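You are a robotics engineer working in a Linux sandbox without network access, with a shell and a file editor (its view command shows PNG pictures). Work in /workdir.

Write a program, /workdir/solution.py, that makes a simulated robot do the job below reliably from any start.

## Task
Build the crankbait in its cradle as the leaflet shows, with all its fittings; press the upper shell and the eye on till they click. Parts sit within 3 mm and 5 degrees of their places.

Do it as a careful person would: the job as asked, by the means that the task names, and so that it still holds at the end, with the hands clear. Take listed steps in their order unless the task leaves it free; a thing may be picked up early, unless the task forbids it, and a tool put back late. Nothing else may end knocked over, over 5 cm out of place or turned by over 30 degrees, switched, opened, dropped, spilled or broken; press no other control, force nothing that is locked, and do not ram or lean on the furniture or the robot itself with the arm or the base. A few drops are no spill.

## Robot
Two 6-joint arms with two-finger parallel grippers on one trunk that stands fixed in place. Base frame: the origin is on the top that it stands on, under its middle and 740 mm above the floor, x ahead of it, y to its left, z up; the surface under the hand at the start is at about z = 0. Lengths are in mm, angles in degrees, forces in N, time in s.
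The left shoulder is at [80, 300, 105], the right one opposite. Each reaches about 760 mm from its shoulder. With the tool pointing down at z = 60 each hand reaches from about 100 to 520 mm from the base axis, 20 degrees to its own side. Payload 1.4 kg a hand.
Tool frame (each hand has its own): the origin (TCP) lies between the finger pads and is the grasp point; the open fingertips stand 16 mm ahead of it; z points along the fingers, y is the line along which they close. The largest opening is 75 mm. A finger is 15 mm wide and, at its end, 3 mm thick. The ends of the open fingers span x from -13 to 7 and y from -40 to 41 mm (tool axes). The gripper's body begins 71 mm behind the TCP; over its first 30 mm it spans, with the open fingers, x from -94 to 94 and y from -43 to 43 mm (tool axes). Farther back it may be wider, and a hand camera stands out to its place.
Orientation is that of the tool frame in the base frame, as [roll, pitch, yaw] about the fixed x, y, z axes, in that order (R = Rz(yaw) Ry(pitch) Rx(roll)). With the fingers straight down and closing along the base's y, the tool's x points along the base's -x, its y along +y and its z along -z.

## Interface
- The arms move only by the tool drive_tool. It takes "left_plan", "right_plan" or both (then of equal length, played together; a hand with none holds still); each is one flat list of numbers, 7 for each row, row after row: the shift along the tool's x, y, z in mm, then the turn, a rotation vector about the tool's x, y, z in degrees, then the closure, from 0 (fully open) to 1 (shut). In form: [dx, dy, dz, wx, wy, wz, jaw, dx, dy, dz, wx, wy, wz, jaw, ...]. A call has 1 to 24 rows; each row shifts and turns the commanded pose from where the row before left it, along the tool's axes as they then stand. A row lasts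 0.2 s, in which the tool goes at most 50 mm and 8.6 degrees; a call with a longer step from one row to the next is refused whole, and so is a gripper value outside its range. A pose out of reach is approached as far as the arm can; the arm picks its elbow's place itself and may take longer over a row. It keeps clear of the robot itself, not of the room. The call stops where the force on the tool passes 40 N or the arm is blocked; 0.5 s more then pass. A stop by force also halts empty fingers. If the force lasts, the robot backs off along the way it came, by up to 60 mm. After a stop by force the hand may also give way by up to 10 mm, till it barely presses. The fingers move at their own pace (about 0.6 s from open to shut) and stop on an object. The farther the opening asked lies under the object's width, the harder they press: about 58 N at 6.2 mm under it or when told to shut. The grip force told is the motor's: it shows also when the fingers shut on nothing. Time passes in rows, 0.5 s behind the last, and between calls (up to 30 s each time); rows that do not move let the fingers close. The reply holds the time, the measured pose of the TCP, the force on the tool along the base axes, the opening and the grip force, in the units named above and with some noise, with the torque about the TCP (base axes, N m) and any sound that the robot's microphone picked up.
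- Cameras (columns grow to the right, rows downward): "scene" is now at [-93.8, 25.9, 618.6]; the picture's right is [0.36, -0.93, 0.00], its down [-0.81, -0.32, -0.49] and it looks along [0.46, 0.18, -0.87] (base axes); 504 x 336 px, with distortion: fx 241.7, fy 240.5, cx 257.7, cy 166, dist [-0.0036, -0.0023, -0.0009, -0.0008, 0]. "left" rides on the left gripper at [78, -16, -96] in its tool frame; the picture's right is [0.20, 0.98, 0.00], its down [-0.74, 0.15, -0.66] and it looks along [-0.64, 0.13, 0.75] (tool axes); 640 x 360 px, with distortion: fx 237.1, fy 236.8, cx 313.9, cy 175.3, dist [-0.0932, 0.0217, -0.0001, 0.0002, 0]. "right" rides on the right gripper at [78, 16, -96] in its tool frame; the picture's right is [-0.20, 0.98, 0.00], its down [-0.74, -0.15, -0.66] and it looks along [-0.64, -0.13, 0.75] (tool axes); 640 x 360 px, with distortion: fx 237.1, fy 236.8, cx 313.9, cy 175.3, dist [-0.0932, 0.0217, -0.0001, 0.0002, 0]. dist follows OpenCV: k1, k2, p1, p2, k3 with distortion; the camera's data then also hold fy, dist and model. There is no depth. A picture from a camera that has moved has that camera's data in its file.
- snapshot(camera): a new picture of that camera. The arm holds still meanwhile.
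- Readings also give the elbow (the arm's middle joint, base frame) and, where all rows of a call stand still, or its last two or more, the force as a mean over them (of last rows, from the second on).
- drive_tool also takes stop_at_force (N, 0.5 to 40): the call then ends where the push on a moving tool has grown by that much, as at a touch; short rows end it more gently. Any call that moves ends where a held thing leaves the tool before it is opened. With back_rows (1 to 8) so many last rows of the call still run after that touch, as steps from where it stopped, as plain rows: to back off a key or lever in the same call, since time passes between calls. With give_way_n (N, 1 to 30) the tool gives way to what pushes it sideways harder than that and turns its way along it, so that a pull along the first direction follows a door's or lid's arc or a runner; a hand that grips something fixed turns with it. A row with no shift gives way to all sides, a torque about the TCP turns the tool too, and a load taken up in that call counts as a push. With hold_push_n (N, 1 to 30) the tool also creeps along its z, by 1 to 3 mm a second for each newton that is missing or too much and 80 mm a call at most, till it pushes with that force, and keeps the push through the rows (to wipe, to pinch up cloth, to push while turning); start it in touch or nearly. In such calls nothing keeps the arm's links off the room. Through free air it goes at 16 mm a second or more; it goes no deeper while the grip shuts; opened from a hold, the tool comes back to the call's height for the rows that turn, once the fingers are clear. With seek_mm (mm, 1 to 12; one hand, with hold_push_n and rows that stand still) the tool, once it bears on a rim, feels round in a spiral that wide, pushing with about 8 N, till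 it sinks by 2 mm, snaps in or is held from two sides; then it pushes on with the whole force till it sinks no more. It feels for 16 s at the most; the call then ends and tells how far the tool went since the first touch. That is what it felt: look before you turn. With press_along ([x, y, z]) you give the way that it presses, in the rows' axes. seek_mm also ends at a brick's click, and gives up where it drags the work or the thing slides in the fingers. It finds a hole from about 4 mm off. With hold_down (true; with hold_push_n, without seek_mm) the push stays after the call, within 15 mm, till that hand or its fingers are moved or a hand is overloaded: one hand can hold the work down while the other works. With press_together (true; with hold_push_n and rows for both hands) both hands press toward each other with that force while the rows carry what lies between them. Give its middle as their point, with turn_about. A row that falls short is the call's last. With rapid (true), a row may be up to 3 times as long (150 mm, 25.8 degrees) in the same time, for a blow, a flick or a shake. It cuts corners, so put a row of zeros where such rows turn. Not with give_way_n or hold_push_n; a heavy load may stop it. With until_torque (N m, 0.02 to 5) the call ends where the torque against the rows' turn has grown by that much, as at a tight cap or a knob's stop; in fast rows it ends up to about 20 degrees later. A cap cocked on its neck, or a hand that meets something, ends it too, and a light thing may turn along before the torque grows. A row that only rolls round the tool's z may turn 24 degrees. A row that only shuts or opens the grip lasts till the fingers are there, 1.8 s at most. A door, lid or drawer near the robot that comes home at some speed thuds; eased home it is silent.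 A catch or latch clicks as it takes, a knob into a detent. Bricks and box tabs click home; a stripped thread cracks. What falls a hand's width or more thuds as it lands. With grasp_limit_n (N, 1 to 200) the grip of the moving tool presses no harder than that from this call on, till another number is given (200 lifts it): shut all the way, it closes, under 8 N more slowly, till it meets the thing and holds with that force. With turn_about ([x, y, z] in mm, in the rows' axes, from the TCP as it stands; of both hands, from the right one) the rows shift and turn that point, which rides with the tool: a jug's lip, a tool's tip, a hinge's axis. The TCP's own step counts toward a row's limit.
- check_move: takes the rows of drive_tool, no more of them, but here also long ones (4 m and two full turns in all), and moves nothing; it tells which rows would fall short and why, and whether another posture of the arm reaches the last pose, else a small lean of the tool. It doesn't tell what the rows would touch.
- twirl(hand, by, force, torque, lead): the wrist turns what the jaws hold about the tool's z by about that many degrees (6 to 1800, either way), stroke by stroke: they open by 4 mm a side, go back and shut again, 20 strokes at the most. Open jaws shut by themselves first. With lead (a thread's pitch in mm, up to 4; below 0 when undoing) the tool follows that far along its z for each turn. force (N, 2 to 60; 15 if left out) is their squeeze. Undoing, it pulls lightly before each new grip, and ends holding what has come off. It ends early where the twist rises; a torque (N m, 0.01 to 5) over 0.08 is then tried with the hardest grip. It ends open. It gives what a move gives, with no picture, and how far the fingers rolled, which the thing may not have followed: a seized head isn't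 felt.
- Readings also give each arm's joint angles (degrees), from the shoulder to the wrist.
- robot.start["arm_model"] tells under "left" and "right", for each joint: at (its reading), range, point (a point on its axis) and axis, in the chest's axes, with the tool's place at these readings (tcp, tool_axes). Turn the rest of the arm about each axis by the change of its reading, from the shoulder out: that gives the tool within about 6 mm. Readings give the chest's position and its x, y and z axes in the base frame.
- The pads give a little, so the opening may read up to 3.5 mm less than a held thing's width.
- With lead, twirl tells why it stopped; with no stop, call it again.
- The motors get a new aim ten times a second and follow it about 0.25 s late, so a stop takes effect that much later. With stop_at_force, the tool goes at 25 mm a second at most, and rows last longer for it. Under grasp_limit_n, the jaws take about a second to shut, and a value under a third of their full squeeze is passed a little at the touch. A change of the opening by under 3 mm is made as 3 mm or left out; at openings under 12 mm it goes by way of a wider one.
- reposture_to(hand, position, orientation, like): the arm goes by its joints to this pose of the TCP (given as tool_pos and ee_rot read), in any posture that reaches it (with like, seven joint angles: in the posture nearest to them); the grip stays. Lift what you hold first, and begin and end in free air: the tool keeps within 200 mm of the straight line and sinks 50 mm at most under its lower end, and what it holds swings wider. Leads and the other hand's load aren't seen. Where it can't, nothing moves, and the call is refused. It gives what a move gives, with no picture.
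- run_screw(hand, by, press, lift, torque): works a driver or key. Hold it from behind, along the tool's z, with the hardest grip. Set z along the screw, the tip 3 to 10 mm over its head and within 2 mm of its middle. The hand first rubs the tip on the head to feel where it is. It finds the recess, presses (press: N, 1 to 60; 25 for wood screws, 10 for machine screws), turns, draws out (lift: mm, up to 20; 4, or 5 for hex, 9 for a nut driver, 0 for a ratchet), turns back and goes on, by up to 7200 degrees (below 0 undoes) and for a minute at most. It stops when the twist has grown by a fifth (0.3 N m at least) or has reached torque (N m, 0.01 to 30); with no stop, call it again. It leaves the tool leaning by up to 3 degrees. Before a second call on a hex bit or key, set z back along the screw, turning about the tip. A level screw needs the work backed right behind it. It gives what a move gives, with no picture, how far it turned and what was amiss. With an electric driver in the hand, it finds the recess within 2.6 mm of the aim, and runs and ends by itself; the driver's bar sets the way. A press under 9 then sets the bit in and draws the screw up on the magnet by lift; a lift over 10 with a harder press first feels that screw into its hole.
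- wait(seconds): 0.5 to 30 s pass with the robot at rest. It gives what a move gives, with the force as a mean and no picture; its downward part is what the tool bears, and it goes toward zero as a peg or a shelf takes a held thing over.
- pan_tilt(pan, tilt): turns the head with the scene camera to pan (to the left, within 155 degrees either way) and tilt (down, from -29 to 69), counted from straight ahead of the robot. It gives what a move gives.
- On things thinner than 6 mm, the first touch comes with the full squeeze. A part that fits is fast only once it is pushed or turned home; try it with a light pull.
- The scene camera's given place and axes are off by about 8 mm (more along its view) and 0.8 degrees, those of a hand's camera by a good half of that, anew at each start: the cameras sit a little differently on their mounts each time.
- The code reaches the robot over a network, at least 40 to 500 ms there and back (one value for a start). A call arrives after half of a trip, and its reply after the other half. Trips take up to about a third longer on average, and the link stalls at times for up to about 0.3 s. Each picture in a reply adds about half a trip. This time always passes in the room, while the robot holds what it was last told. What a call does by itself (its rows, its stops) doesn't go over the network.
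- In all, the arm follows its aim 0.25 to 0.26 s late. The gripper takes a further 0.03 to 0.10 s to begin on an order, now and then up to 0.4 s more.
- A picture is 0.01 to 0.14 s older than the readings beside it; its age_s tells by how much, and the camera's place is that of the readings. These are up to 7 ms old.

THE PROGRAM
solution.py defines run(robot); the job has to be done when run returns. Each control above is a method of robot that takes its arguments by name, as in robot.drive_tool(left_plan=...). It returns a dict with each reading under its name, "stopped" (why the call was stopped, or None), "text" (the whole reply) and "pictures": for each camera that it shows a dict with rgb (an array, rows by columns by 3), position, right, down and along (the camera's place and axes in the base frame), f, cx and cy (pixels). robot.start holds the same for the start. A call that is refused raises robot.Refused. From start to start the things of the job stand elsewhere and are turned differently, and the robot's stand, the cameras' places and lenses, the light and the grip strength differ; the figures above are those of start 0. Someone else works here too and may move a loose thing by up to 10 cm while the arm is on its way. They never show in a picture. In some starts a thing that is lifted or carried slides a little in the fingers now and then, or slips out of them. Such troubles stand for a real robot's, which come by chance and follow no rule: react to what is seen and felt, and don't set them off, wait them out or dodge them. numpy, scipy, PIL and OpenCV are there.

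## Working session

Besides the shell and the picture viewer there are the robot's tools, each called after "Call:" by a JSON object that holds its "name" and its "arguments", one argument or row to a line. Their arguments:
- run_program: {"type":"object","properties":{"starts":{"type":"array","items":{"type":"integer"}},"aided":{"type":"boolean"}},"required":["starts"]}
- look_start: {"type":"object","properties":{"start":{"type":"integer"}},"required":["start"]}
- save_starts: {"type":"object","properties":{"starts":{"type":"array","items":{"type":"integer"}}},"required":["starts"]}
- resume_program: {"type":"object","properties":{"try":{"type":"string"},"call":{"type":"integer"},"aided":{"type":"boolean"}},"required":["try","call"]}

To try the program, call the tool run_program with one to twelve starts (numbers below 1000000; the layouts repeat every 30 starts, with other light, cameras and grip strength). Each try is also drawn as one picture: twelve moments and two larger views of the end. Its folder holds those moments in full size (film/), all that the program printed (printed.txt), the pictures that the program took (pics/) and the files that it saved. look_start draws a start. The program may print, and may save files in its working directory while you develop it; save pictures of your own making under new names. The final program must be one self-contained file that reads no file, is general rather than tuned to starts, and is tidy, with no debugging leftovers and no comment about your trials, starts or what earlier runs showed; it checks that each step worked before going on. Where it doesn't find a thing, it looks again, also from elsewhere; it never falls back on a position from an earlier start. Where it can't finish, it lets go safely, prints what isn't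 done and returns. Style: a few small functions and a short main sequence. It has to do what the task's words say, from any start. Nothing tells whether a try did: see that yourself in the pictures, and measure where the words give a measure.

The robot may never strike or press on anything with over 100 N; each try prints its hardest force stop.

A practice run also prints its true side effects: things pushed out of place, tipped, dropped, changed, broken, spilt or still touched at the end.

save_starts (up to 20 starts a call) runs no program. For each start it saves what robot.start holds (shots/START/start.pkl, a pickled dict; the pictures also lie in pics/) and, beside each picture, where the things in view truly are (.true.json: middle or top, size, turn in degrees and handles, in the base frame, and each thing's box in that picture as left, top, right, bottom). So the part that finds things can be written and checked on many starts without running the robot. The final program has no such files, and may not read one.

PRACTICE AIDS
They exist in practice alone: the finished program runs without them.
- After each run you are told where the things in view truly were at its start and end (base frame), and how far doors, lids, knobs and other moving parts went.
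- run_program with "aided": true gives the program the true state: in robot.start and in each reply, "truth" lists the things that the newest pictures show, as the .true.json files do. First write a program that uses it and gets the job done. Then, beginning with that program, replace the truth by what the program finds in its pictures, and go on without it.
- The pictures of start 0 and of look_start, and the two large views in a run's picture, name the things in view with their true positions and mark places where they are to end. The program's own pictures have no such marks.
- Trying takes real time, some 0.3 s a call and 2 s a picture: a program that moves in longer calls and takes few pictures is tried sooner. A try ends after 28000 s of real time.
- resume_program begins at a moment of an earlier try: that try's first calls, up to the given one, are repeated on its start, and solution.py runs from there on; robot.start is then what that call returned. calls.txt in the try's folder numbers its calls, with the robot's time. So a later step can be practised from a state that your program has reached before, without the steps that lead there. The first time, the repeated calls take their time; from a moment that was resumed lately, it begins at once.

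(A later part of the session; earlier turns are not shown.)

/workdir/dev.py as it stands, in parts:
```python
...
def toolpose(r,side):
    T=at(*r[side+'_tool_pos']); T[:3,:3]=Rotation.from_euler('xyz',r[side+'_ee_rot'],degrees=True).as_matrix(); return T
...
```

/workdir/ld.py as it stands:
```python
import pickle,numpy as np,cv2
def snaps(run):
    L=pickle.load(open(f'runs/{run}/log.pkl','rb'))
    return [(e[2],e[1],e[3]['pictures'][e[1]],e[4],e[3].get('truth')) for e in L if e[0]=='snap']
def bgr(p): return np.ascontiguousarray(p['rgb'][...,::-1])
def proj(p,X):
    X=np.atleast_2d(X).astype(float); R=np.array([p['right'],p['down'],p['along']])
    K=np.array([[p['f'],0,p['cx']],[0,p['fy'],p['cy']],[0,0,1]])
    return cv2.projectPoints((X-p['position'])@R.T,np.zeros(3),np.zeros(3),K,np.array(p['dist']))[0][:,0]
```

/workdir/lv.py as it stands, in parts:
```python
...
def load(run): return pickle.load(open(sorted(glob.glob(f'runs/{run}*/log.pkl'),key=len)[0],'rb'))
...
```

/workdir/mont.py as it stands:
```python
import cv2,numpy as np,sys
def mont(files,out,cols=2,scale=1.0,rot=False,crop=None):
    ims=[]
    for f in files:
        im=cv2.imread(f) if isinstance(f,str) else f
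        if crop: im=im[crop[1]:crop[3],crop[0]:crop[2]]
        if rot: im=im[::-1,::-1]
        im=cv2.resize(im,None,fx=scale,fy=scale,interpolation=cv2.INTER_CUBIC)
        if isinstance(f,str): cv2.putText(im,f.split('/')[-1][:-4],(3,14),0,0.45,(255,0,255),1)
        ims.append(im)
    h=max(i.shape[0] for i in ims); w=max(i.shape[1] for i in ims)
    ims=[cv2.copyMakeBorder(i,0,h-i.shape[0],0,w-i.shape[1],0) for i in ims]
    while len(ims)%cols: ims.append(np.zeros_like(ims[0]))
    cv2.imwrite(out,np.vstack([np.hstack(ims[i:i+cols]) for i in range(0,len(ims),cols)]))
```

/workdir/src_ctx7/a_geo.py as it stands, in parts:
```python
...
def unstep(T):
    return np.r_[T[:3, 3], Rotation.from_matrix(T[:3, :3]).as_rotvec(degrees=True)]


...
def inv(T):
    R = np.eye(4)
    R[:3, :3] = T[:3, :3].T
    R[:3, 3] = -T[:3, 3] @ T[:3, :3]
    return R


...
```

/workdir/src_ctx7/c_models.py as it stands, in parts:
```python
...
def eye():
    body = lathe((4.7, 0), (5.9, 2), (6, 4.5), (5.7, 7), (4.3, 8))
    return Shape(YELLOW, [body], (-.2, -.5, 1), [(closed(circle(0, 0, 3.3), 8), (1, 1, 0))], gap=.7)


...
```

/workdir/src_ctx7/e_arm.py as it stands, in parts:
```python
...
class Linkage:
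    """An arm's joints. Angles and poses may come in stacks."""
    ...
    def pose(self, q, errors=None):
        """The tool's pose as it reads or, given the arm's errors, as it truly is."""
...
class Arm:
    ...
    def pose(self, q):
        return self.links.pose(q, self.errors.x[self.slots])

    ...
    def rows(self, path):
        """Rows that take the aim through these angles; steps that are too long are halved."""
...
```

```bash
cd /workdir; cat src/j_skills.py src/z_main.py; cat x_common.py x6.py
```

```text
# ---------------------------------------------------------------- handling the parts

def calibrate(arm):
    """Finds where a camera truly sits on its hand, from how the fingers show."""
    views, T = [], inv(arm.mount)
    for opening in (75, 50, 25):
        arm.set_jaws(opening)
        picture = arm.snapshot()
        picture.camera = at()
        views.append((picture, fingers(arm.opening)))
    cov = spread(4, 4, 4, .4, .4, .4)
    arm.mount = inv(fit(views, best(locate(*view, [T], cov, 14) for view in views).T, cov, prior=T).T)


def refit(bench, arm, part, reach):
    """Fits a lying part anew from where the hand is."""
    sigmas = (reach / 4, reach / 4, *((.1, .1, .1) if part.flat else (3, 3, 3)), reach / 3)
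    found = locate(bench.look(arm), part.shape, [part.T], sigmas, reach)
    if found.score < SURE:
        raise Trouble(f'the {part.name} is not where it was')
    part.put(found.T, part.anchor)


def in_hand(offset, *sigmas):
    """A spread along the tool's axes and about the pads, told in the axes of what they hold."""
    pads = at(1, 0, 11)
    J = np.array([unstep(inv(offset) @ pads @ step(d) @ inv(pads) @ offset) for d in .01 * np.eye(6)]).T / .01
    return J @ spread(*sigmas) @ J.T


def track(bench, arm):
    """Sees how a part sits in the fingers. Shiny parts mirror false edges, so it takes more to move them."""
    part, picture = arm.load, bench.look(arm)
    cov = spread(.7, .7, .1, .1, .1, 2) if part.shiny else in_hand(part.offset, .4, .5, .4, 1, 3, 2)
    found = fit([(picture, part.shape)], part.T, cov, (2.5, 2, 1.5))
    if found.score < .75:
        pivots = [arm.T @ at(z=11) @ turn(y=angle) @ at(z=-11) @ part.offset for angle in range(-24, 25, 8)]
        slid = locate(picture, part.shape, pivots, in_hand(part.offset, 3, .7, 3, 2, 6, 4), 14)
        found = slid if slid.score > found.score + (.25 if part.shiny else .1) else found
    if found.score > .62:
        part.put(found.T, arm)
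    return picture


def release(bench, arm):
    """Opens the fingers a little and lifts them clear."""
    part, arm.load = arm.load, None
    if part:
        part.put(part.T, bench.table)
    arm.set_jaws(arm.opening + 2 * GAP)
    rise(arm)


def rise(arm):
    for height in (HOVER, HOVER / 2, HOVER / 4):
        if arm.solve(at(z=height) @ arm.T)[1] > -1:
            return arm.move(at(z=height) @ arm.T, 8)


def descend(arm, T):
    """Goes down to a pose, and makes up for how far the hand lags."""
    lag = 0
    for _ in range(3):
        arm.move(at(z=-lag) @ T, 5)
        if arm.T[2, 3] - T[2, 3] < .7:
            break
        lag += min(arm.T[2, 3] - T[2, 3], 1.5)


def pick(bench, part):
    arm, grip, pose, _, _ = route(bench, part)
    part.put(pose, part.anchor)
    arm.set_jaws(grip.width + 2 * GAP)
    travel(bench, arm, at(z=HOVER) @ part.T @ grip.T)
    refit(bench, arm, part, 20)
    arm.settle(at(z=18) @ part.T @ grip.T)
    refit(bench, arm, part, 8)
    descend(arm, part.T @ grip.T)
    arm.set_jaws(0, 45)
    if not .4 * grip.width < arm.opening or abs(arm.opening - grip.width + 1.5) > (7 if part.shell else 3):
        release(bench, arm)
        raise Trouble(f'the fingers missed the {part.name}')
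    bench.look(arm)
    part.offset = step(unstep(inv(arm.T) @ part.T @ grip.T) * [1, 0, 1, 0, 1, 0]) @ inv(grip.T)
    part.anchor, part.flat, arm.load, arm.gripping = arm, False, part, arm.opening
    rise(arm)
    track(bench, arm)


class Seat:
    """The place that a held part goes to, and the tool poses over it."""

    def __init__(self, part, anchor, T):
        self.part, self.anchor, self.offset = part, anchor, inv(anchor.T) @ T

    @property
    def T(self):
        return self.anchor.T @ self.offset

    def over(self, z, shift=(0, 0), tilt=np.eye(4)):
        return at(*shift, z) @ self.T @ tilt @ inv(self.part.offset)

    def miss(self):
        return (self.part.T - self.T)[:3, 3]


def watch(bench, arm):
    return bench.look(arm) if arm.load.shiny else track(bench, arm)


def line_up(bench, arm, seat, *place):
    """Brings a held part to a place over its seat, till the camera shows it there."""
    for _ in range(3):
        arm.settle(seat.over(*place))
        watch(bench, arm)
        if norm((seat.over(*place) - arm.T)[:2, 3]) < .7:
            break


def hook_in(bench, arm, part, seat):
    """Dips one corner of a T head into its recess, slides it into the corner there, and lays it flat."""
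    corner, way, angles = part.corner
    tilt, way = at(*corner) @ turn(*angles) @ inv(at(*corner)), seat.T[:2, :2] @ way
    if arm.solve(seat.over(0, way, tilt))[1] < 1:
        return work_in(bench, arm, part, seat)
    line_up(bench, arm, seat, part.depth + 3, -2 * way, tilt)
    descend(arm, seat.over(part.depth - .7, -2 * way, tilt))
    bench.look(arm)
    arm.move(seat.over(0, 2 * way, tilt), 1.5)
    bench.look(arm)
    arm.settle(seat.over(-.5), free=False)
    watch(bench, arm)
    return part.shiny or seat.miss()[2] < part.depth - 1.5


def work_in(bench, arm, part, seat):
    """Lowers a part into its seat with a wiggle, and feels for the way in if it stands on the rim."""
    line_up(bench, arm, seat, part.depth + 4)
    arm.move(seat.over(part.depth), 2)
    arm.settle(seat.over(max(part.depth - 5, part.rise - 1.5)), free=False)
    eye = watch(bench, arm).eye
    if seat.miss()[2] > part.depth - 1.6 and not part.corner:
        ray = unit(part.T[:3, 3] - eye)
        part.put(at(*ray * np.clip(.7 * (part.depth - seat.miss()[2]) / ray[2], -2, 2)) @ part.T, arm)
        arm.play([arm.aim + arm.trim] * 2, hold_push_n=8, seek_mm=4, press_along=(-arm.T[2, :3]).tolist())
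        watch(bench, arm)
    if seat.miss()[2] < part.depth - 1.6 and part.depth > 5:
        arm.settle(seat.over(part.rise - 1.5), free=False)
        watch(bench, arm)
    return seat.miss()[2] < max(part.depth - 4, 1.4 + part.rise)


def insert(bench, arm, part, end):
    """Brings a held part over its seat and puts it in; false if it will not go."""
    seat = Seat(part, part.host, at(z=-part.rise) @ end)
    for _ in range(3):
        travel(bench, arm, seat.over(HOVER))
        track(bench, arm)
        if not (bench.cradle.seen or bench.parts[0].seen):
            return False
        if (hook_in if part.corner else work_in)(bench, arm, part, seat):
            release(bench, arm)
            part.put(part.goal, part.host)
            return True
        rise(arm)
    return False


def set_down(bench, arm, part, end):
    seat = Seat(part, bench.table, end)
    travel(bench, arm, seat.over(HOVER / 2))
    track(bench, arm)
    arm.settle(seat.over(4))
    track(bench, arm)
    arm.settle(seat.over(-1.5), free=False)
    release(bench, arm)


def place(bench, part):
    """Takes a held part to its seat, or to the mat where that cannot be done with this grip."""
    arm, _, _, end, seat = route(bench, part)
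    if seat and not insert(bench, arm, part, end):
        (arm, _, _, end, _), seat = route(bench, part, aside=True), False
    if not seat:
        set_down(bench, arm, part, end)


def seated(part, lift=0):
    """Whether a part lies in its seat, or at most so much over it."""
    turned = inv(part.goal) @ part.T
    miss, askew = moved(turned, part.shape.middle) - part.shape.middle, tilt_of(turned)
    if part.slug:
        return norm(miss[:2]) < 2.5 and abs(miss[2]) < 4 and min(askew, 180 - askew) < 20
    return norm(miss[:2]) < 2 and -2 < miss[2] < 1.6 + lift and askew < (8 if part.round else 4) and (part.round or abs(yaw_of(turned)) < 4)


def press(bench, part, spot):
    """Pushes on a spot of a part with the shut fingers; true if it clicks."""
    x, y, z = moved(part.goal, [*spot, part.shape.corners[:, 2].max()])
    tools = np.array([pinch(x, y, z, z, yaw, lean) for yaw in range(0, 360, 15) for lean in range(-30, 41, 5)])
    ground = bench.ground()
    costs = np.array([effort(arm, at(z=6) @ tools, -2 * GAP, ground) + 10 * (1 + tools[:, 2, 2]) + arm.parked for arm in bench.arms])
    a, k = np.unravel_index(costs.argmin(), costs.shape)
    if not np.isfinite(costs[a, k]):
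        raise Trouble(f'no hand can press the {part.name}')
    arm, aim = bench.arms[a], inv(part.goal) @ tools[k]
    arm.set_jaws(0, 30)
    travel(bench, arm, at(z=HOVER) @ part.goal @ aim)
    bench.look(arm)
    arm.settle(at(z=10) @ part.goal @ aim)
    bench.look(arm)
    arm.move(at(z=2) @ part.goal @ aim, 3)
    clicks = arm.clicks
    for force in (10, 20, 30):
        arm.play([arm.aim + arm.trim] * 10, hold_push_n=force, press_along=(-arm.T[2, :3]).tolist())
        if arm.clicks > clicks:
            break
    rise(arm)
    return arm.clicks > clicks


# ---------------------------------------------------------------- the job

def recover(bench):
    """After trouble: gives up a part that has left the fingers, and lifts the hands clear."""
    for arm in bench.arms:
        if arm.load and arm.opening < arm.gripping / 2:
            part, arm.load = arm.load, None
            part.put(at(z=12 - part.middle[2]) @ part.T, bench.table)
        if not arm.parked and arm.T[2, 3] < 90:
            arm.snags.append(arm.q)
            with contextlib.suppress(Trouble):
                rise(arm)


def advance(bench, part):
    """Brings a part one step nearer to its seat; true once it is there."""
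    if part.anchor not in bench.arms:
        if not (part.flat and part.anchor is bench.board.anchor):
            find(bench, part)
            if seated(part, 6 if part.spots else 0):
                return not part.spots or any(press(bench, part, spot) for spot in part.spots)
            level_off(bench, part)
        pick(bench, part)
    place(bench, part)
    return False


def install(bench, part):
    for _ in range(12):
        try:
            if advance(bench, part):
                break
        except Trouble as trouble:
            print(f'{trouble}; trying again')
            part.flat = False
            recover(bench)
    else:
        raise Trouble(f'the {part.name} would not go in')
    part.placed = True
    if part.shell:
        bench.mark(part, at(*part.T[:2, 3], part.goal[2, 3], yaw_of(part.T)))
    else:
        part.put(part.goal, part.host)
    for arm in bench.arms:
        arm.snags.clear()


def withdraw(bench):
    """Sets down what a hand still holds, and takes both hands away."""
    for arm in bench.arms:
        with contextlib.suppress(Trouble):
            if arm.load:
                set_down(bench, arm, arm.load, route(bench, arm.load, aside=True)[3])
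        with contextlib.suppress(Trouble):
            park(bench, arm)


def run(robot):
    bench = Bench(robot)
    try:
        for arm in bench.arms:
            calibrate(arm)
        take_stock(bench)
        for part in bench.parts:
            install(bench, part)
    except Trouble as trouble:
        print(f'Stopped: {trouble}. Not done:', ', '.join(part.name for part in bench.parts if not part.placed))
    withdraw(bench)


import pickle, time, traceback
np.set_printoptions(precision=2,suppress=True,linewidth=200)
CAP=800; LOG=[]; TAG=['']
class Spy:
    """counts calls, keeps texts and truth"""
    def __init__(s,robot,n=0): s.robot,s.start,s.n,s.truth,s.Refused=robot,robot.start,n,[],robot.Refused
    def __getattr__(s,name):
        if name.startswith('__'): raise AttributeError(name)
        def call(**kw):
            if s.n>=CAP: raise Cap()
            r=getattr(s.robot,name)(**kw); s.n+=1
            if name=='snapshot': s.truth=r.get('truth') or []
            else: s.last=r
            LOG.append(dict(kind=name,n=s.n,tag=TAG[0],kw=kw,r={k:v for k,v in r.items() if k not in('pictures','truth')}))
            if (r.get('stopped') and 'seek_mm' not in kw) or 'click' in r['text'] or 'thud' in r['text']: print('  #%d'%s.n,TAG[0],str(r.get('stopped') or '')[:50],[l[:60] for l in r['text'].split('\n') if 'click' in l or 'thud' in l])
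            return r
        return call
_look=Bench.look
def _logged(bench,arm):
    p=_look(bench,arm); import sys
    e=dict(kind='look',n=bench.robot.n,tag=TAG[0],where=sys._getframe(1).f_code.co_name+str(sys._getframe(1).f_lineno)+'<'+sys._getframe(2).f_code.co_name,side=arm.side,rgb=p.rgb.astype(np.uint8),cal=(p.focal,p.centre,p.lens),camera=p.camera,tool=arm.T,q=arm.q,aim=arm.aim+arm.trim,opening=arm.opening,push=arm.push,
        T={t.name:t.T for t in bench.known()},seen=[t.name for t in bench.things if t.seen],truth=bench.robot.truth,fits=[])
    LOG.append(e); p.entry=e; e['rgb']=cv2.imencode('.png',e['rgb'])[1]; return p
Bench.look=_logged
_locate=locate; _fit=fit
WSUNK,RSUNK,WLOOSE=WEIGHT.sunk,RATTLE.sunk,WEIGHT.loose
def note(picture,shape,f,guess):
    if hasattr(picture,'entry'): picture.entry['fits'].append(([k for k,v in globals().items() if v is shape][:1],f.T,f.score,f.count,guess))
    return f
def locate(picture,shape,guesses,cov,*a,**k): return note(picture,shape,_locate(picture,shape,guesses,cov,*a,**k),guesses[0])
def fit(views,T,*a,**k):
    import sys
    f=_fit(views,T,*a,**k)
    return note(*views[0],f,T) if sys._getframe(1).f_code.co_name=='track' else f
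def dump(): pickle.dump(LOG,open('log.pkl','wb'))
_install=install; _advance=advance; _run=run; _find=find
class Cap(Exception): pass
def install(bench,part):
    TAG[0]=part.name; print('#%d'%bench.robot.n,part.name); _install(bench,part); dump()
def find(bench,part):
    _find(bench,part)
    if part.anchor is part.host and (part.spots or not seated(part)): print('   in seat?',part.name,(moved(inv(part.goal),part.middle)-part.shape.middle).round(1),unstep(inv(part.goal)@part.T)[3:].round(1))
def run(robot):
    try: _run(Spy(robot))
    except Cap: print('cap')
    except Exception: print(traceback.format_exc()[-700:])
    finally: dump(); print('cpu %.0f'%time.process_time())
CAP=520
_leaflet=leaflet; _hook=hook_in; _work=work_in; _press=press
def install(bench,part):
    if part.slug: return
    TAG[0]=part.name; print('#%d'%bench.robot.n,part.name)
    try: _install(bench,part)
    except Trouble as t:
        print('GIVEN UP',t)
        if part.shell: raise
        withdraw(bench)
    dump()
def hook_in(bench,arm,part,seat):
    plain=part.name=='hanger 1' or (part.name=='fin' and bench.cradle.T[1,3]*100%2<1)
    ok=(_work if plain else _hook)(bench,arm,part,seat); print('   plain' if plain else '   hook',bool(ok),seat.miss().round(1)); return ok
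def work_in(bench,arm,part,seat):
    ok=_work(bench,arm,part,seat); print('   work',bool(ok),seat.miss().round(1)); return ok
ctx7: run 019 (12 starts, 85 min, 3 OOM-killed: keep <250MB/proc). someone moves the CRADLE too. told camera place has a constant world offset (~1mm) -> LS fix. after hold_push the command STAYS deep (0.9 N/mm). slips ~5%/pick, slides 7-9deg. iv.py RUN a b = belief vs truth; hv.py zoom; rp.py replay/profile
```

```bash
cd /workdir; ls runs | tail -14; cat rp.py iv.py dev.py | head -120; cat ed.py chk.py
```

```text
018_start10
018_start3
019_start0
019_start1
019_start13
019_start15
019_start17
019_start2
019_start21
019_start29
019_start3
019_start5
019_start7
019_start9
"""rp.py RUN ncalls : replays a log through the current source, with a profile"""
import sys,json,cProfile,pstats,resource,time
from dev import *
exec(open('src/z_main.py').read())
class End(Exception): pass
class Replay:
    class Refused(Exception): pass
    def __init__(s,run,cap):
        s.dir='runs/'+run; s.cap=cap; s.files=sorted(glob.glob(s.dir+'/pics/*.json'),key=lambda f:int(f.split('/')[-1].split('_')[0]))[3:]; s.n=0; s.start=pickle.load(open('shots/%d/start.pkl'%int(run.split('start')[1]),'rb'))
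        s.calls=[(e['kind'],e['r']) for e in pickle.load(open(s.dir+'/log.pkl','rb')) if e['kind']!='look']
    def next(s,kind):
        if s.n>=s.cap or s.calls[s.n][0]!=kind: raise End('at %d wanted %s'%(s.n,kind))
        s.n+=1; return s.calls[s.n-1][1]
    def drive_tool(s,**k): return s.next('drive_tool')
    def snapshot(s,camera):
        s.next('snapshot'); f=s.files.pop(0)[:-5]; d=json.load(open(f+'.json')); d['rgb']=cv2.imread(f+'.png')[...,::-1].copy()
        if s.n%20<2: print(s.n,'rss',resource.getrusage(0).ru_maxrss//1024,'cpu %.0f'%time.process_time())
        return {'pictures':{camera:d}}
if __name__=='__main__':
    _l=leaflet
    _i=install
    def install(b,p):
        if not p.slug: _i(b,p)
    pr=cProfile.Profile(); R=Replay(sys.argv[1],int(sys.argv[2]))
    try: pr.runcall(run,R)
    except End as e: print(e)
    print('rss',resource.getrusage(0).ru_maxrss//1024); import io; o=io.StringIO(); pstats.Stats(pr,stream=o).sort_stats('cumtime').print_stats(38); print('\n'.join(l[:9]+l[9:18]+l[27:36]+l[45:].replace('/workdir/src/','')[:50] for l in o.getvalue().split('\n')[6:]))
"""iv.py RUN a b : believed minus true pose of the tagged part, relative to the lower shell"""
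from hv import *
def rel(e):
    P=PARTS[e['tag']]; S=e['T']['lower shell']; mid=moved(e['T'][e['tag']],P.whole.middle) if e['tag'] in e['T'] else None
    t=truth_of(e,e['tag'],mid if mid is not None else S[:3,3]); c=[x for x in e['truth'] if x['name']=='lure cradle']
    if not t or not c or mid is None: return ''
    C=at(*c[0]['centre'][:2],0,c[0]['yaw'])@at(-12,0,24); g=moved(P.seat if e['tag']!='eye' else P.seat,P.whole.middle)
    B=inv(S@P.seat)@e['T'][e['tag']]
    return 'belief %s rot %s | true %s y%d t%d'%((moved(inv(S),mid)-g).round(1),unstep(B)[3:].round(0),(moved(inv(C),t['centre'])-g).round(0),wrap(t['yaw']-c[0]['yaw']-yaw_of(P.seat)),t['tilt'])
if __name__=='__main__':
    L=load('019_start'+sys.argv[1] if len(sys.argv[1])<3 else sys.argv[1]); np.set_printoptions(precision=1)
    for e in L:
        if e['kind']=='look' and int(sys.argv[2])<=e['n']<=int(sys.argv[3]):
            f=[f for f in e['fits'] if f[0] and f[0][0].lower()[:3]==e['tag'][:3]]
            print(e['n'],''.join(c for c in e['where'] if not c.isdigit()),e['side'][0],'F%.0f'%e['push'],''.join(s[0] for s in e['seen']),'s%.2f'%f[-1][2] if f else '',rel(e))
import glob,pickle,sys,os
for _f in sorted(glob.glob('/workdir/src/[a-y]_*.py')): exec(compile(open(_f).read(),_f,'exec'))
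from ld import snaps
from scipy.optimize import least_squares
from mont import mont
np.set_printoptions(precision=2,suppress=True,linewidth=160)
def draw(pic,items,scale=2,crop=None,gamma=1,dots=True):
    im=(255*(pic.rgb/255)**gamma).astype(np.uint8)[...,::-1]
    im=cv2.resize(np.ascontiguousarray(im),None,fx=scale,fy=scale,interpolation=cv2.INTER_CUBIC)
    for k,(shape,T) in enumerate(items):
        _,uv,n,t=pic.edges(shape,T)
        if len(uv)==0: continue
        off,tr=find_edges(pic.images(shape)[1],uv,n,t,1.5)
        for u,o,w in zip(uv,off,tr):
            q=((u+.5)*scale-.5)
            cv2.circle(im,(int(q[0]*16),int(q[1]*16)),10,(255,80,0) if w>.3 and abs(o)<.6 else (255,0,255),-1,cv2.LINE_AA,4)
    if crop is not None:
        c,w,h=crop; im=cv2.getRectSubPix(im,(int(w*scale),int(h*scale)),(float(round(c[0]*scale)),float(round(c[1]*scale))))
    return np.ascontiguousarray(im[::-1,::-1])
def adjust(views,build,par,sig,Ts,covs,rounds=(3,2,1.5,1.5),mask=None):
    """views: list of lists of (pic,key); build(par,key)->Shape. Joint GN over poses and shape parameters."""
    par=np.array(par,float); par0=par.copy(); sig=np.array(sig,float); Ts=list(Ts); T0=list(Ts); n=len(par); free=np.nonzero(sig>0)[0]
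    for reach in rounds:
        cache={}
        def sh(j,key):
            if (j,key) not in cache:
                q=par.copy()
                if j>=0: q[j]+=.02
                cache[j,key]=build(q,key)
            return cache[j,key]
        rows=[];miss=[];tr=[]
        for i,V in enumerate(views):
            for pic,key in V:
                T=Ts[i]; pts,uv,nn,t=pic.edges(sh(-1,key),T)
                if mask is not None: k=mask(pic,pts,uv,nn); pts,uv,nn,t=pts[k],uv[k],nn[k],t[k]
                if not len(pts): continue
                o,w=find_edges(pic,uv,nn,t,reach); J=np.zeros((len(pts),len(free)+6*len(Ts)))
                for a,d in enumerate(.01*np.eye(6)): J[:,len(free)+6*i+a]=((pic.pixels(moved(T@step(d),pts))-uv)*nn).sum(1)/.01
                for a,j in enumerate(free):
                    p2=sh(j,key).edges(moved(inv(T),pic.eye))[0]; D=norm(pts[:,None]-p2[None],axis=2); k=D.argmin(1)
                    J[:,a]=np.where(D.min(1)<.07,((pic.pixels(moved(T,p2[k]))-uv)*nn).sum(1)/.02,0)
                rows.append(J);miss.append(o);tr.append(w)
        J=np.vstack(rows);miss=np.concatenate(miss);tr=np.concatenate(tr)
        from scipy.linalg import block_diag
        F=block_diag(np.diag(1/sig[free]**2),*[np.linalg.inv(c) for c in covs]); off=np.concatenate([(par-par0)[free]]+[unstep(inv(a)@b) for a,b in zip(T0,Ts)]); ch=np.zeros(len(off))
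        for width in np.geomspace(reach,max(.3,reach/5),5):
            w=tr/(1+((miss-J@ch)/width)**2)**2/.16; H=J.T@(w[:,None]*J)+F; ch=np.linalg.solve(H,J.T@(w*miss)-F@off)
        par[free]+=ch[:len(free)]; Ts=[T@step(ch[len(free)+6*i:][:6]) for i,T in enumerate(Ts)]
    print('median res %.3f n %d'%(np.median(abs(miss-J@ch)[tr>.3]),len(miss)),'sd',np.sqrt(np.diag(np.linalg.inv(H))[:len(free)]))
    return par,Ts
def toolpose(r,side):
    T=at(*r[side+'_tool_pos']); T[:3,:3]=Rotation.from_euler('xyz',r[side+'_ee_rot'],degrees=True).as_matrix(); return T
def placed(shape,T):
    s=Shape(shape.colour,[moved(T,x) for x in shape.solids],shape.tint,gap=shape.gap); s.marks=[(moved(T,p),w@T[:3,:3].T,t) for p,w,t in shape.marks]; return s
def picture(s):
    pic=Picture(s[2]); T=toolpose(s[3],s[1]); o=s[3][s[1]+'_opening']; pic.screens=[(fingers(o),T,5),(palm(o),T,5)]; return pic
import json
def layout(s):
    T={}
    for cam in('scene','left','right'):
        got={}
        for t in json.load(open(f'/workdir/shots/{s}/pics/000_{cam}.true.json'))['things']: got.setdefault(t['name'],[]).append(t)
        for k,v in got.items():
            for t in v:
                if not any(norm(np.subtract(t['centre'],u['centre']))<3 for u in T.get(k,[])): T.setdefault(k,[]).append(t)
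    return T
def flatpose(t,z=0): return at(*t['centre'][:2],z,t['yaw'])
STARTS=[s for s in range(30) if s!=20]
def sub(f,a,b):
    s=open('/workdir/src/'+f).read(); assert s.count(a)==1,(f,a,s.count(a)); open('/workdir/src/'+f,'w').write(s.replace(a,b))
def swap(f,start,end,new):
    """replaces from the line beginning with start up to (not including) end; end None = end of file"""
    s=open('/workdir/src/'+f).read(); assert s.count(start)==1,(f,start,s.count(start)); i=s.index(start); j=len(s) if end is None else s.index(end,i+1)
    open('/workdir/src/'+f,'w').write(s[:i]+new+s[j:])
"""undefined global names in solution.py"""
import builtins,dis,types
src=open('/workdir/solution.py').read(); code=compile(src,'s','exec'); g={'__name__':'s'}; exec(code,g)
def walk(c):
    for i in dis.get_instructions(c):
        if i.opname=='LOAD_GLOBAL' and i.argval not in g and not hasattr(builtins,i.argval): print('undefined',i.argval,c.co_name)
    for k in c.co_consts:
        if isinstance(k,types.CodeType): walk(k)
walk(code)
```

```bash
cd /workdir; for s in runs/019_start*; do echo == $s; grep -v "no hand can" $s/printed.txt | grep -i -E "slip|thud|click|^#" | tr '\n' ';' | cut -c1-420; echo; done
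```

```text
== runs/019_start0
#67 lower shell;#101 hanger 1;#353 hanger 2;#442 lip;

== runs/019_start1
#67 lower shell;the lower shell slipped out; trying again;the lower shell slipped out; trying again;

== runs/019_start13
#60 lower shell;#116 hanger 1;the hanger 1 slipped out; trying again;#434 hanger 2;

== runs/019_start15
#64 lower shell;the lower shell slipped out; trying again;the lower shell slipped out; trying again;

== runs/019_start17
#65 lower shell;#123 hanger 1;#136 hanger 2;  #137 hanger 2  ['heard: thud'];#421 lip;#481 fin;#510 upper shell;

== runs/019_start2
#64 lower shell;#101 hanger 1;

== runs/019_start21
#62 lower shell;#116 hanger 1;#129 hanger 2;  #130 hanger 2  ['heard: thud'];#295 lip;#412 fin;#458 upper shell;the upper shell slipped out; trying again;

== runs/019_start29

== runs/019_start3

== runs/019_start5
#60 lower shell;#93 hanger 1;#107 hanger 2;

== runs/019_start7
#57 lower shell;#87 hanger 1;#255 hanger 2;#284 lip;#363 fin;#416 upper shell;

== runs/019_start9
#55 lower shell;
```

```bash
cd /workdir; cat > q1.py <<'E'
from dev import *
for s in (1,15,13,21,0,7,17):
    L=pickle.load(open(f'runs/019_start{s}/log.pkl','rb')); prev={}; hist=[]
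    for e in L:
        if e['kind']=='drive_tool':
            side='left' if 'left_plan' in e['kw'] else 'right'; rows=np.array(e['kw'][side+'_plan']).reshape(-1,7); r=e['r']; o=r[side+'_opening']
            if side in prev and prev[side][1]>.99 and rows[-1,6]>.99 and prev[side][0]>1 and o<prev[side][0]/2:
                print(s,e['n'],e['tag'],'open',prev[side][0],'->',o,'rows',len(rows),'from',np.round(prev[side][2]),'to',np.round(r[side+'_tool_pos']),'since grip',e['n']-prev[side][3],'|',str(r['stopped'])[:90])
            g=prev[side][3] if side in prev and prev[side][1]>.99 else e['n']
            prev[side]=(o,rows[-1,6],r[side+'_tool_pos'],g)
# creep
for s in (0,7):
    L=pickle.load(open(f'runs/019_start{s}/log.pkl','rb')); D={'left':[],'right':[]}; last=None
    for e in L:
        if e['kind']=='drive_tool': last=e['r']
        if e['kind']=='look' and last: D[e['side']].append((toolpose(last,e['side']),e['q']))
    st=pickle.load(open(f'shots/{s}/start.pkl','rb'))
    for side,d in D.items():
        K=Linkage(st['arm_model'][side],st['chest position']); A=[];b=[];rot=[]
        for T,q in d:
            P=K.pose(q); A.append(np.c_[np.eye(3),T[:3,:3]]); b.append((P-T)[:3,3]); rot.append(unstep(inv(T)@P)[3:])
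        A=np.vstack(A);b=np.concatenate(b); x=np.linalg.lstsq(A,b,rcond=None)[0]; r=(b-A@x).reshape(-1,3); print(s,side,len(d),'sd',r.std(0),'p95',np.percentile(abs(r),95,axis=0),'max',abs(r).max(0),'rot sd',np.std(rot,0))
E
python3 q1.py | head -40
```

```text
1 228 lower shell open 53.0 -> 0.0 rows 13 from [182.   8.  55.] to [182.  10.  54.] since grip 8 | stopped in row 1 (right hand): the held thing left the tool; the commanded pose is now the
1 266 lower shell open 53.0 -> 0.0 rows 9 from [175.  11.  66.] to [261. -23.  89.] since grip 4 | stopped in row 5 (right hand): the held thing left the tool; the commanded pose is now the
15 201 lower shell open 53.0 -> 21.4 rows 15 from [171.  21.  58.] to [246.  31.  84.] since grip 4 | stopped in row 5 (left hand): the held thing left the tool; the commanded pose is now the 
15 202 lower shell open 21.4 -> 0.0 rows 7 from [246.  31.  84.] to [248.  30. 120.] since grip 5 | None
15 292 lower shell open 53.0 -> 6.8 rows 13 from [196.  32.  56.] to [301.  64.  88.] since grip 4 | stopped in row 8 (left hand): the held thing left the tool; the commanded pose is now the 
15 293 lower shell open 6.8 -> 0.0 rows 7 from [301.  64.  88.] to [301.  63. 125.] since grip 5 | None
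13 251 hanger 1 open 10.8 -> 0.0 rows 5 from [240. 166.  44.] to [240. 167.  38.] since grip 12 | stopped in row 5 (left hand): the held thing left the tool; the commanded pose is now the 
21 474 upper shell open 53.0 -> 7.4 rows 14 from [373. 379.  61.] to [360. 288.  81.] since grip 4 | stopped in row 6 (left hand): the held thing left the tool; the commanded pose is now the 
21 475 upper shell open 7.4 -> 0.0 rows 7 from [360. 288.  81.] to [357. 289. 118.] since grip 5 | None
0 left 160 sd [0.25 0.24 0.19] p95 [0.55 0.5  0.4 ] max [1.   0.78 0.88] rot sd [0.06 0.05 0.06]
0 right 39 sd [0.31 0.25 0.6 ] p95 [0.65 0.39 0.6 ] max [0.81 0.81 3.35] rot sd [0.09 0.07 0.08]
7 left 128 sd [0.26 0.26 0.24] p95 [0.53 0.44 0.38] max [0.92 0.99 1.33] rot sd [0.09 0.08 0.06]
7 right 54 sd [0.31 0.34 0.41] p95 [0.62 0.75 0.8 ] max [1.1  1.   1.32] rot sd [0.1  0.08 0.05]
```

```bash
cd /workdir; cat hv.py; for s in 0 7 13 17 21; do echo == $s; python3 iv.py $s 0 600 2>/dev/null | wc -l; done; python3 iv.py 7 88 285 | cut -c1-150 | head -90
```

```text
"""hv.py RUN part n1 n2 ... : zoom on a part's seat, raw and with the goal pose drawn"""
from lv import *
PARTS={p.name:p for p in leaflet(Thing('cradle',CRADLE))}
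def goal_of(e,name): return e['T']['lower shell']@PARTS[name].seat
if __name__=='__main__':
    ims=[]
    for spec in sys.argv[1:]:
        run,ns=spec.split(':'); L=load('019_start'+run if len(run)<3 else run)
        for e in L:
            if e['kind']=='look' and str(e['n']) in ns.split(','):
                p=pic_of(e); P=PARTS[e['tag']]; G=goal_of(e,e['tag']); c=p.pixels(moved(G,P.shape.middle)); s=(70,70) if 'hang' in e['tag'] else (140,140)
                for items in ([],[(P.whole,G)]):
                    im=draw(p,items,280//s[0],(c,*s),.6); cv2.putText(im,'%s %d'%(run,e['n']),(3,14),0,.5,(0,255,255),1); ims.append(im)
    mont(ims,'v/a.png',4)
== 0
0
== 7
0
== 13
0
== 17
0
== 21
0
91 refit<pick r F1 b s0.95 belief [  55.3 -224.9    1.3] rot [  -0.   -0. -121.] | true [  55. -226.    1.] y-122 t0
93 refit<pick r F0 b s0.99 belief [  55.3 -225.1    1.3] rot [   0.   -0. -122.] | true [  55. -226.    1.] y-122 t0
96 pick<advance r F-0 b  belief [  55.2 -225.2    1.3] rot [  -0.    0. -122.] | true [  54. -227.    1.] y-117 t1
98 track<pick r F-0 b s0.91 belief [  53.9 -227.    37.1] rot [  -0.   -0. -122.] | true [  54. -227.   37.] y-117 t1
100 track<insert r F-2 cl s0.90 belief [ 5.7  0.9 42. ] rot [ 1. -1. -1.] | true [ 6.  0. 42.] y0 t2
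104 watch<line_up r F2 cl  belief [-0.9 -1.9  5.3] rot [-1.  0.  0.] | true [-1. -2.  6.] y0 t3
106 watch<line_up r F-1 cl  belief [1.4 0.4 7.2] rot [ 0. -0. -0.] | true [1. 0. 7.] y-1 t4
108 watch<line_up r F0 cl  belief [-0.6  0.6  8.6] rot [ 0. -0.  0.] | true [-1.  0.  9.] y-1 t4
111 watch<work_in r F1 cl  belief [-0.1  1.3  2. ] rot [ 0. -0.  0.] | true [-1.  1.  2.] y-1 t4
114 track<insert r F1 cl s0.89 belief [-0.2  1.4 39.9] rot [ 1. -0.  0.] | true [-1.  1. 40.] y-1 t4
118 watch<line_up r F-0 cl  belief [0.1 2.6 9.8] rot [ 1. -0. -0.] | true [ 0.  3. 11.] y-1 t11
122 watch<line_up r F2 cl  belief [-0.1 -0.4  3.4] rot [-0.  0. -0.] | true [-1. -1.  5.] y-2 t11
125 watch<work_in r F-1 cl  belief [1.8 2.5 4.2] rot [ 1. -0.  0.] | true [1. 3. 7.] y-2 t19
128 track<insert r F1 cl s0.86 belief [ 9.8 23.5 35.5] rot [ 7. -3.  0.] | true [ 9. 23. 38.] y-3 t25
130 track<set_down r F-1 cl s0.90 belief [ -48.5 -157.1   -4.1] rot [-0.  1. 90.] | true [ -52. -156.   -6.] y90 t1
133 track<set_down r F-1 cl s0.92 belief [ -49.6 -158.3  -16.1] rot [-0. -0. 91.] | true [ -53. -157.  -18.] y90 t1
138 view<examine r F-2 cl s0.63 belief [ -47.8 -157.   -16.2] rot [-0. -1. 91.] | true [ -51. -157.  -21.] y90 t0
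140 view<examine r F-1 cbl s1.00 belief [ -48.8 -157.5  -19.1] rot [-1. -2. 90.] | true [ -51. -157.  -21.] y90 t0
145 refit<pick l F1 cbl s1.00 belief [ -48.5 -157.   -21. ] rot [ 0.  0. 91.] | true [ -51. -157.  -21.] y90 t0
147 refit<pick l F-0 cb s1.00 belief [ -48.5 -157.3  -21. ] rot [ 0.  0. 90.] | true [ -51. -157.  -21.] y90 t0
152 pick<advance l F2 b  belief [ -48.5 -157.1  -21. ] rot [-0.  0. 91.] | true [ -51. -158.  -21.] y90 t1
154 track<pick l F-1 cbl s0.93 belief [ -47.2 -159.7   14.3] rot [-1.  0. 90.] | true [ -50. -159.   14.] y90 t1
157 track<insert l F0 cl s0.97 belief [ 5.3 -2.1 38.6] rot [ 0. -2. -1.] | true [ 4. -2. 39.] y-1 t2
159 watch<line_up l F0 cl  belief [-0.3 -0.2  6.8] rot [-0. -0.  0.] | true [-1.  0.  7.] y0 t1
162 watch<work_in l F2 c  belief [-0.2 -2.6  1.2] rot [-1.  0.  0.] | true [-1. -2.  2.] y0 t6
166 view<examine l F-2 cl s0.83 belief [0. 0. 0.] rot [0. 0. 0.] | true [-1.  0.  3.] y1 t18
168 view<examine l F-0 cl s0.88 belief [ 0.3 -0.1  5.4] rot [-5.  1. -2.] | true [-1.  0.  3.] y1 t18
171 refit<pick l F-0 cl s0.80 belief [0.1 0.2 1.9] rot [ 1. 12. -2.] | true [-1.  0.  3.] y1 t18
174 refit<pick l F0 cl s0.73 belief [0.1 1.7 4.6] rot [ 2. 17. -1.] | true [-1.  0.  3.] y1 t18
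183 view<examine l F2 cl s0.68 belief [0.8 3.  7.5] rot [ 3. 15. -0.] | true [-1.  0. -0.] y-1 t0
185 view<examine l F1 cl s0.51 belief [-1.   2.   2.9] rot [18. -7. -2.] | true [-1.  0. -0.] y-1 t0
188 refit<pick l F1 cl s0.91 belief [-0.4  0.8 -0.6] rot [17. -8. -2.] | true [-1.  0. -0.] y-1 t0
190 refit<pick l F0 cl s0.97 belief [-1.5  4.9  5.7] rot [ 5. -1. -1.] | true [-1.  0. -0.] y-1 t0
193 pick<advance l F0 cl  belief [-0.6  2.2  1.4] rot [1. 0. 0.] | true [-1.  0.  1.] y-1 t1
195 track<pick l F-1 cl s0.81 belief [ 0.5  1.8 36.5] rot [1. 0. 0.] | true [-1.  0. 36.] y-1 t0
197 track<insert l F1 cl s0.81 belief [ 0.7  0.1 35.8] rot [ 1.  0. -0.] | true [ 0. -1. 35.] y-1 t1
199 watch<line_up l F-0 cl  belief [ 1.2 -0.2  6.2] rot [ 0. -0.  0.] | true [ 0. -2.  6.] y0 t1
201 watch<line_up l F-0 cl  belief [ 1.5 -0.4  6.4] rot [ 0. -0.  0.] | true [ 1. -2.  6.] y0 t1
203 watch<line_up l F-0 cl  belief [0.6 0.3 7. ] rot [ 0.  0. -0.] | true [ 0. -1.  6.] y-1 t1
206 watch<work_in l F2 cl  belief [ 0.2 -0.9  1.2] rot [-0. -0. -1.] | true [ 0. -3.  2.] y0 t9
210 view<examine l F-0 cbl s0.48 belief [ 0. -0.  0.] rot [0. 0. 0.] | true [-1. -4. -2.] y3 t43
212 view<examine l F-0 cl s0.30 belief [0.4 3.8 2.6] rot [31. -1.  1.] | true [-1. -4. -2.] y3 t43
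214 view<examine l F-1 cbl s0.25 belief [0.  0.1 0. ] rot [ 0.  0. -0.] | true [-1. -4. -2.] y3 t43
216 view<examine l F2 cl s0.76 belief [-0.8  1.  -6.3] rot [ 1. -0.  6.] | true [-1. -4. -2.] y3 t43
218 view<examine l F-1 cl s0.69 belief [  1.6   0.8 -11.8] rot [-1. -4. -3.] | true [-1. -4. -2.] y3 t43
220 view<examine l F-0 cbl s0.81 belief [  1.    1.  -20.3] rot [-1.  7.  6.] | true [-1. -4. -2.] y3 t43
223 view<examine l F-1 cl s0.30 belief [  1.5   2.  -24.2] rot [2. 5. 7.] | true [-1. -4. -2.] y3 t43
225 view<examine l F0 cl s0.46 belief [-2.5  2.5 16.8] rot [-5.  7. -1.] | true [-1. -4. -2.] y3 t43
227 view<examine l F0 cl s0.31 belief [-2.1 -0.5  9.3] rot [-20.  -5.  -3.] | true [-1. -4. -2.] y3 t43
230 refit<pick l F1 cl s0.50 belief [-0.9  1.1  8.3] rot [-19.  -5.  -1.] | true [-1. -4. -2.] y3 t43
232 refit<pick l F-0 cl s0.53 belief [-0.9  2.   8.2] rot [-17.  -5.   0.] | true [-1. -4. -2.] y3 t43
239 view<examine l F0 cbl s0.33 belief [-0.5  1.3  5.9] rot [-13.  -4.   0.] | true [-1. -4. -2.] y3 t43
241 view<examine l F1 cbl s0.62 belief [  0.7   0.1 -10. ] rot [ 2.  0. -3.] | true [-1. -4. -2.] y3 t43
243 view<examine l F-1 cbl s0.65 belief [  2.7  -1.6 -11.6] rot [10. -4. -1.] | true [-1. -4. -2.] y3 t43
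245 view<examine l F0 cbl s0.32 belief [  0.6  -1.2 -13.5] rot [27. -1.  1.] | true [-1. -4. -2.] y3 t43
248 view<examine l F1 cbl s0.59 belief [-0.2 -0.6 -7.9] rot [28. -3.  0.] | true [-1. -4. -2.] y3 t43
250 view<examine l F2 cl s0.59 belief [  0.3  -1.3 -10.1] rot [33. -1.  1.] | true [-1. -4. -2.] y3 t43
252 view<examine l F-1 cbl s0.56 belief [  0.5  -1.3 -12.3] rot [33. -1.  1.] | true [-1. -4. -2.] y3 t43
254 view<examine l F-2 cbl s0.51 belief [ 0.6 -1.2 -9.6] rot [31.  1.  1.] | true [-1. -4. -2.] y3 t43
258 refit<pick r F-0 b s0.99 belief [ -14.3 -270.7    1.3] rot [  -0.   -0. -122.] | true [ -15. -272.    1.] y-122 t0
260 refit<pick r F-0 b s0.99 belief [ -14.1 -270.8    1.3] rot [   0.   -0. -122.] | true [ -15. -272.    1.] y-122 t0
264 pick<advance r F0 b  belief [ -13.9 -270.9    1.3] rot [   0.    0. -122.] | true [ -15. -273.    1.] y-118 t2
266 track<pick r F1 b s0.82 belief [ -14.2 -271.4   38.2] rot [  -0.   -0. -121.] | true [ -14. -273.   38.] y-118 t2
268 track<insert r F-2 cl s0.99 belief [ 4.2  0.5 43.3] rot [ 1. -1. -1.] | true [ 3. -0. 44.] y1 t1
270 watch<line_up r F1 cl  belief [-2.9  0.2  4.4] rot [-1.  0.  0.] | true [-3. -0.  5.] y0 t2
272 watch<line_up r F-0 cl  belief [-1.8  1.3  6.6] rot [-0.  0. -0.] | true [-2.  1.  7.] y0 t2
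275 watch<line_up r F-0 cl  belief [ 0.4 -0.5  5.9] rot [-0.  0.  0.] | true [ 0. -1.  6.] y0 t2
278 watch<work_in r F-1 cl  belief [-0.2  0.8  0. ] rot [ 0. -0. -0.] | true [-1. -0. -0.] y0 t2
282 view<examine r F-1 cl s0.52 belief [0. 0. 0.] rot [0. 0. 0.] | true [-1.  1. -0.] y0 t0
284 view<examine r F-2 cl s0.92 belief [-0.6 -0.  -1.4] rot [-0.  3. -0.] | true [-1.  1. -0.] y0 t0
```

```bash
cd /workdir; cat lv.py | head -60; python3 hv.py 7:108,111,125,162,206,278 && echo ok
```

```text
"""lv.py run [first_call last_call] : list looks; with v: montage of crops about the fingertips; f: full frames"""
from dev import *
SH={'cradle':CRADLE,'board':BOARD,'lower':LOWER,'upper':UPPER,'weight':WEIGHT,'rattle':RATTLE,'hanger':HANGER,'lip':LIP,'fin':FIN,'eye':EYE}
exec(open('x_truth.py').read()); WSUNK,RSUNK,WLOOSE=WEIGHT.sunk,RATTLE.sunk,WEIGHT.loose
def load(run): return pickle.load(open(sorted(glob.glob(f'runs/{run}*/log.pkl'),key=len)[0],'rb'))
def pic_of(e):
    p=Picture(dict(rgb=e['rgb'] if e['rgb'].ndim==3 else cv2.imdecode(e['rgb'],1),f=e['cal'][0][0],fy=e['cal'][0][1],cx=e['cal'][1][0],cy=e['cal'][1][1],dist=e['cal'][2],right=[1,0,0],down=[0,1,0],along=[0,0,1],position=[0,0,0]),e['camera'])
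    p.screens=[(fingers(e['opening']),e['tool'],1),(palm(e['opening']),e['tool'],3)]+[(SH[k.split()[0]],T,-1 if 'shell' in k else .5) for k,T in e['T'].items()]
    return p
def truth_of(e,name,near):
    n=NAMES.get(name) or NAMES.get(name[:-2]); L=[t for t in e['truth'] if t['name']==n]
    return min(L,key=lambda t:norm(t['centre']-near)) if L else None
if __name__=='__main__':
    L=load(sys.argv[1]); a,b=int(sys.argv[2]),int(sys.argv[3]); mode=sys.argv[4] if len(sys.argv)>4 else ''; ims=[]
    for e in L:
        if not a<=e['n']<=b: continue
        if e['kind']!='look':
            if 'c' in mode and e['kind']!='snapshot':
                r=e['r']; side='left' if 'left_plan' in e['kw'] else 'right'; print('     #%d'%e['n'],e['kind'],side,len(e['kw'].get(side+'_plan',[]))//7,'t',r['clock'],r[side+'_tool_pos'],'F',r[side+'_contact_force'],'open',r[side+'_opening'],r[side+'_grasp_force'],r['stopped'] or '')
            continue
        fits=[f for f in e['fits'] if f[0] and {'WLOOSE':'WEIGHT','WSUNK':'WEIGHT','RSUNK':'RATTLE'}.get(f[0][0],f[0][0]).lower()==e['tag'].split(' ')[0]]; txt=''
        if fits:
            f=fits[-1]; t=truth_of(e,e['tag'],f[1][:3,3]); txt='fit %s y%.1f t%.1f s%.2f n%d'%(f[1][:3,3].round(1),yaw_of(f[1]),tilt_of(f[1]),f[2],f[3])
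            if t: txt+=' true %s y%d t%d'%([int(x) for x in t['centre']],t['yaw'],t['tilt'])
        if 'q' not in mode: print('#%d'%e['n'],e['tag'],e['where'],e['side'][0],'tip',moved(e['tool'],[1,0,16]).round(1),'o%.1f F%.1f'%(e['opening'],e['push']),''.join(s[0] for s in e['seen']),txt)
        if 'v' in mode or 'f' in mode:
            p=pic_of(e); last={}
            for f in e['fits']:
                if f[0] and f[2]>.2: last[f[0][0]]=f[1]
            items=[(globals()[k],T) for k,T in last.items()] if 'n' not in mode else []
            if 'f' in mode: im=draw(p,items,1)
            else:
                c=p.pixels(fits[-1][1][:3,3]) if fits and 'p' in mode else p.pixels(moved(e['tool'],[0,0,22])); im=draw(p,items,1 if 'w' in mode else 2,(c,*((400,280) if 'w' in mode else (200,140))),.8)
            cv2.putText(im,'%d %s'%(e['n'],e['where'].split('<')[0]),(3,14),0,.5,(0,255,255),1); ims.append(im)
    if ims:
        if os.path.exists('v/a.png'): os.remove('v/a.png')
        mont(ims,'v/a.png',2 if 'f' in mode else 4 if len(ims)>6 else 3)
ok
```

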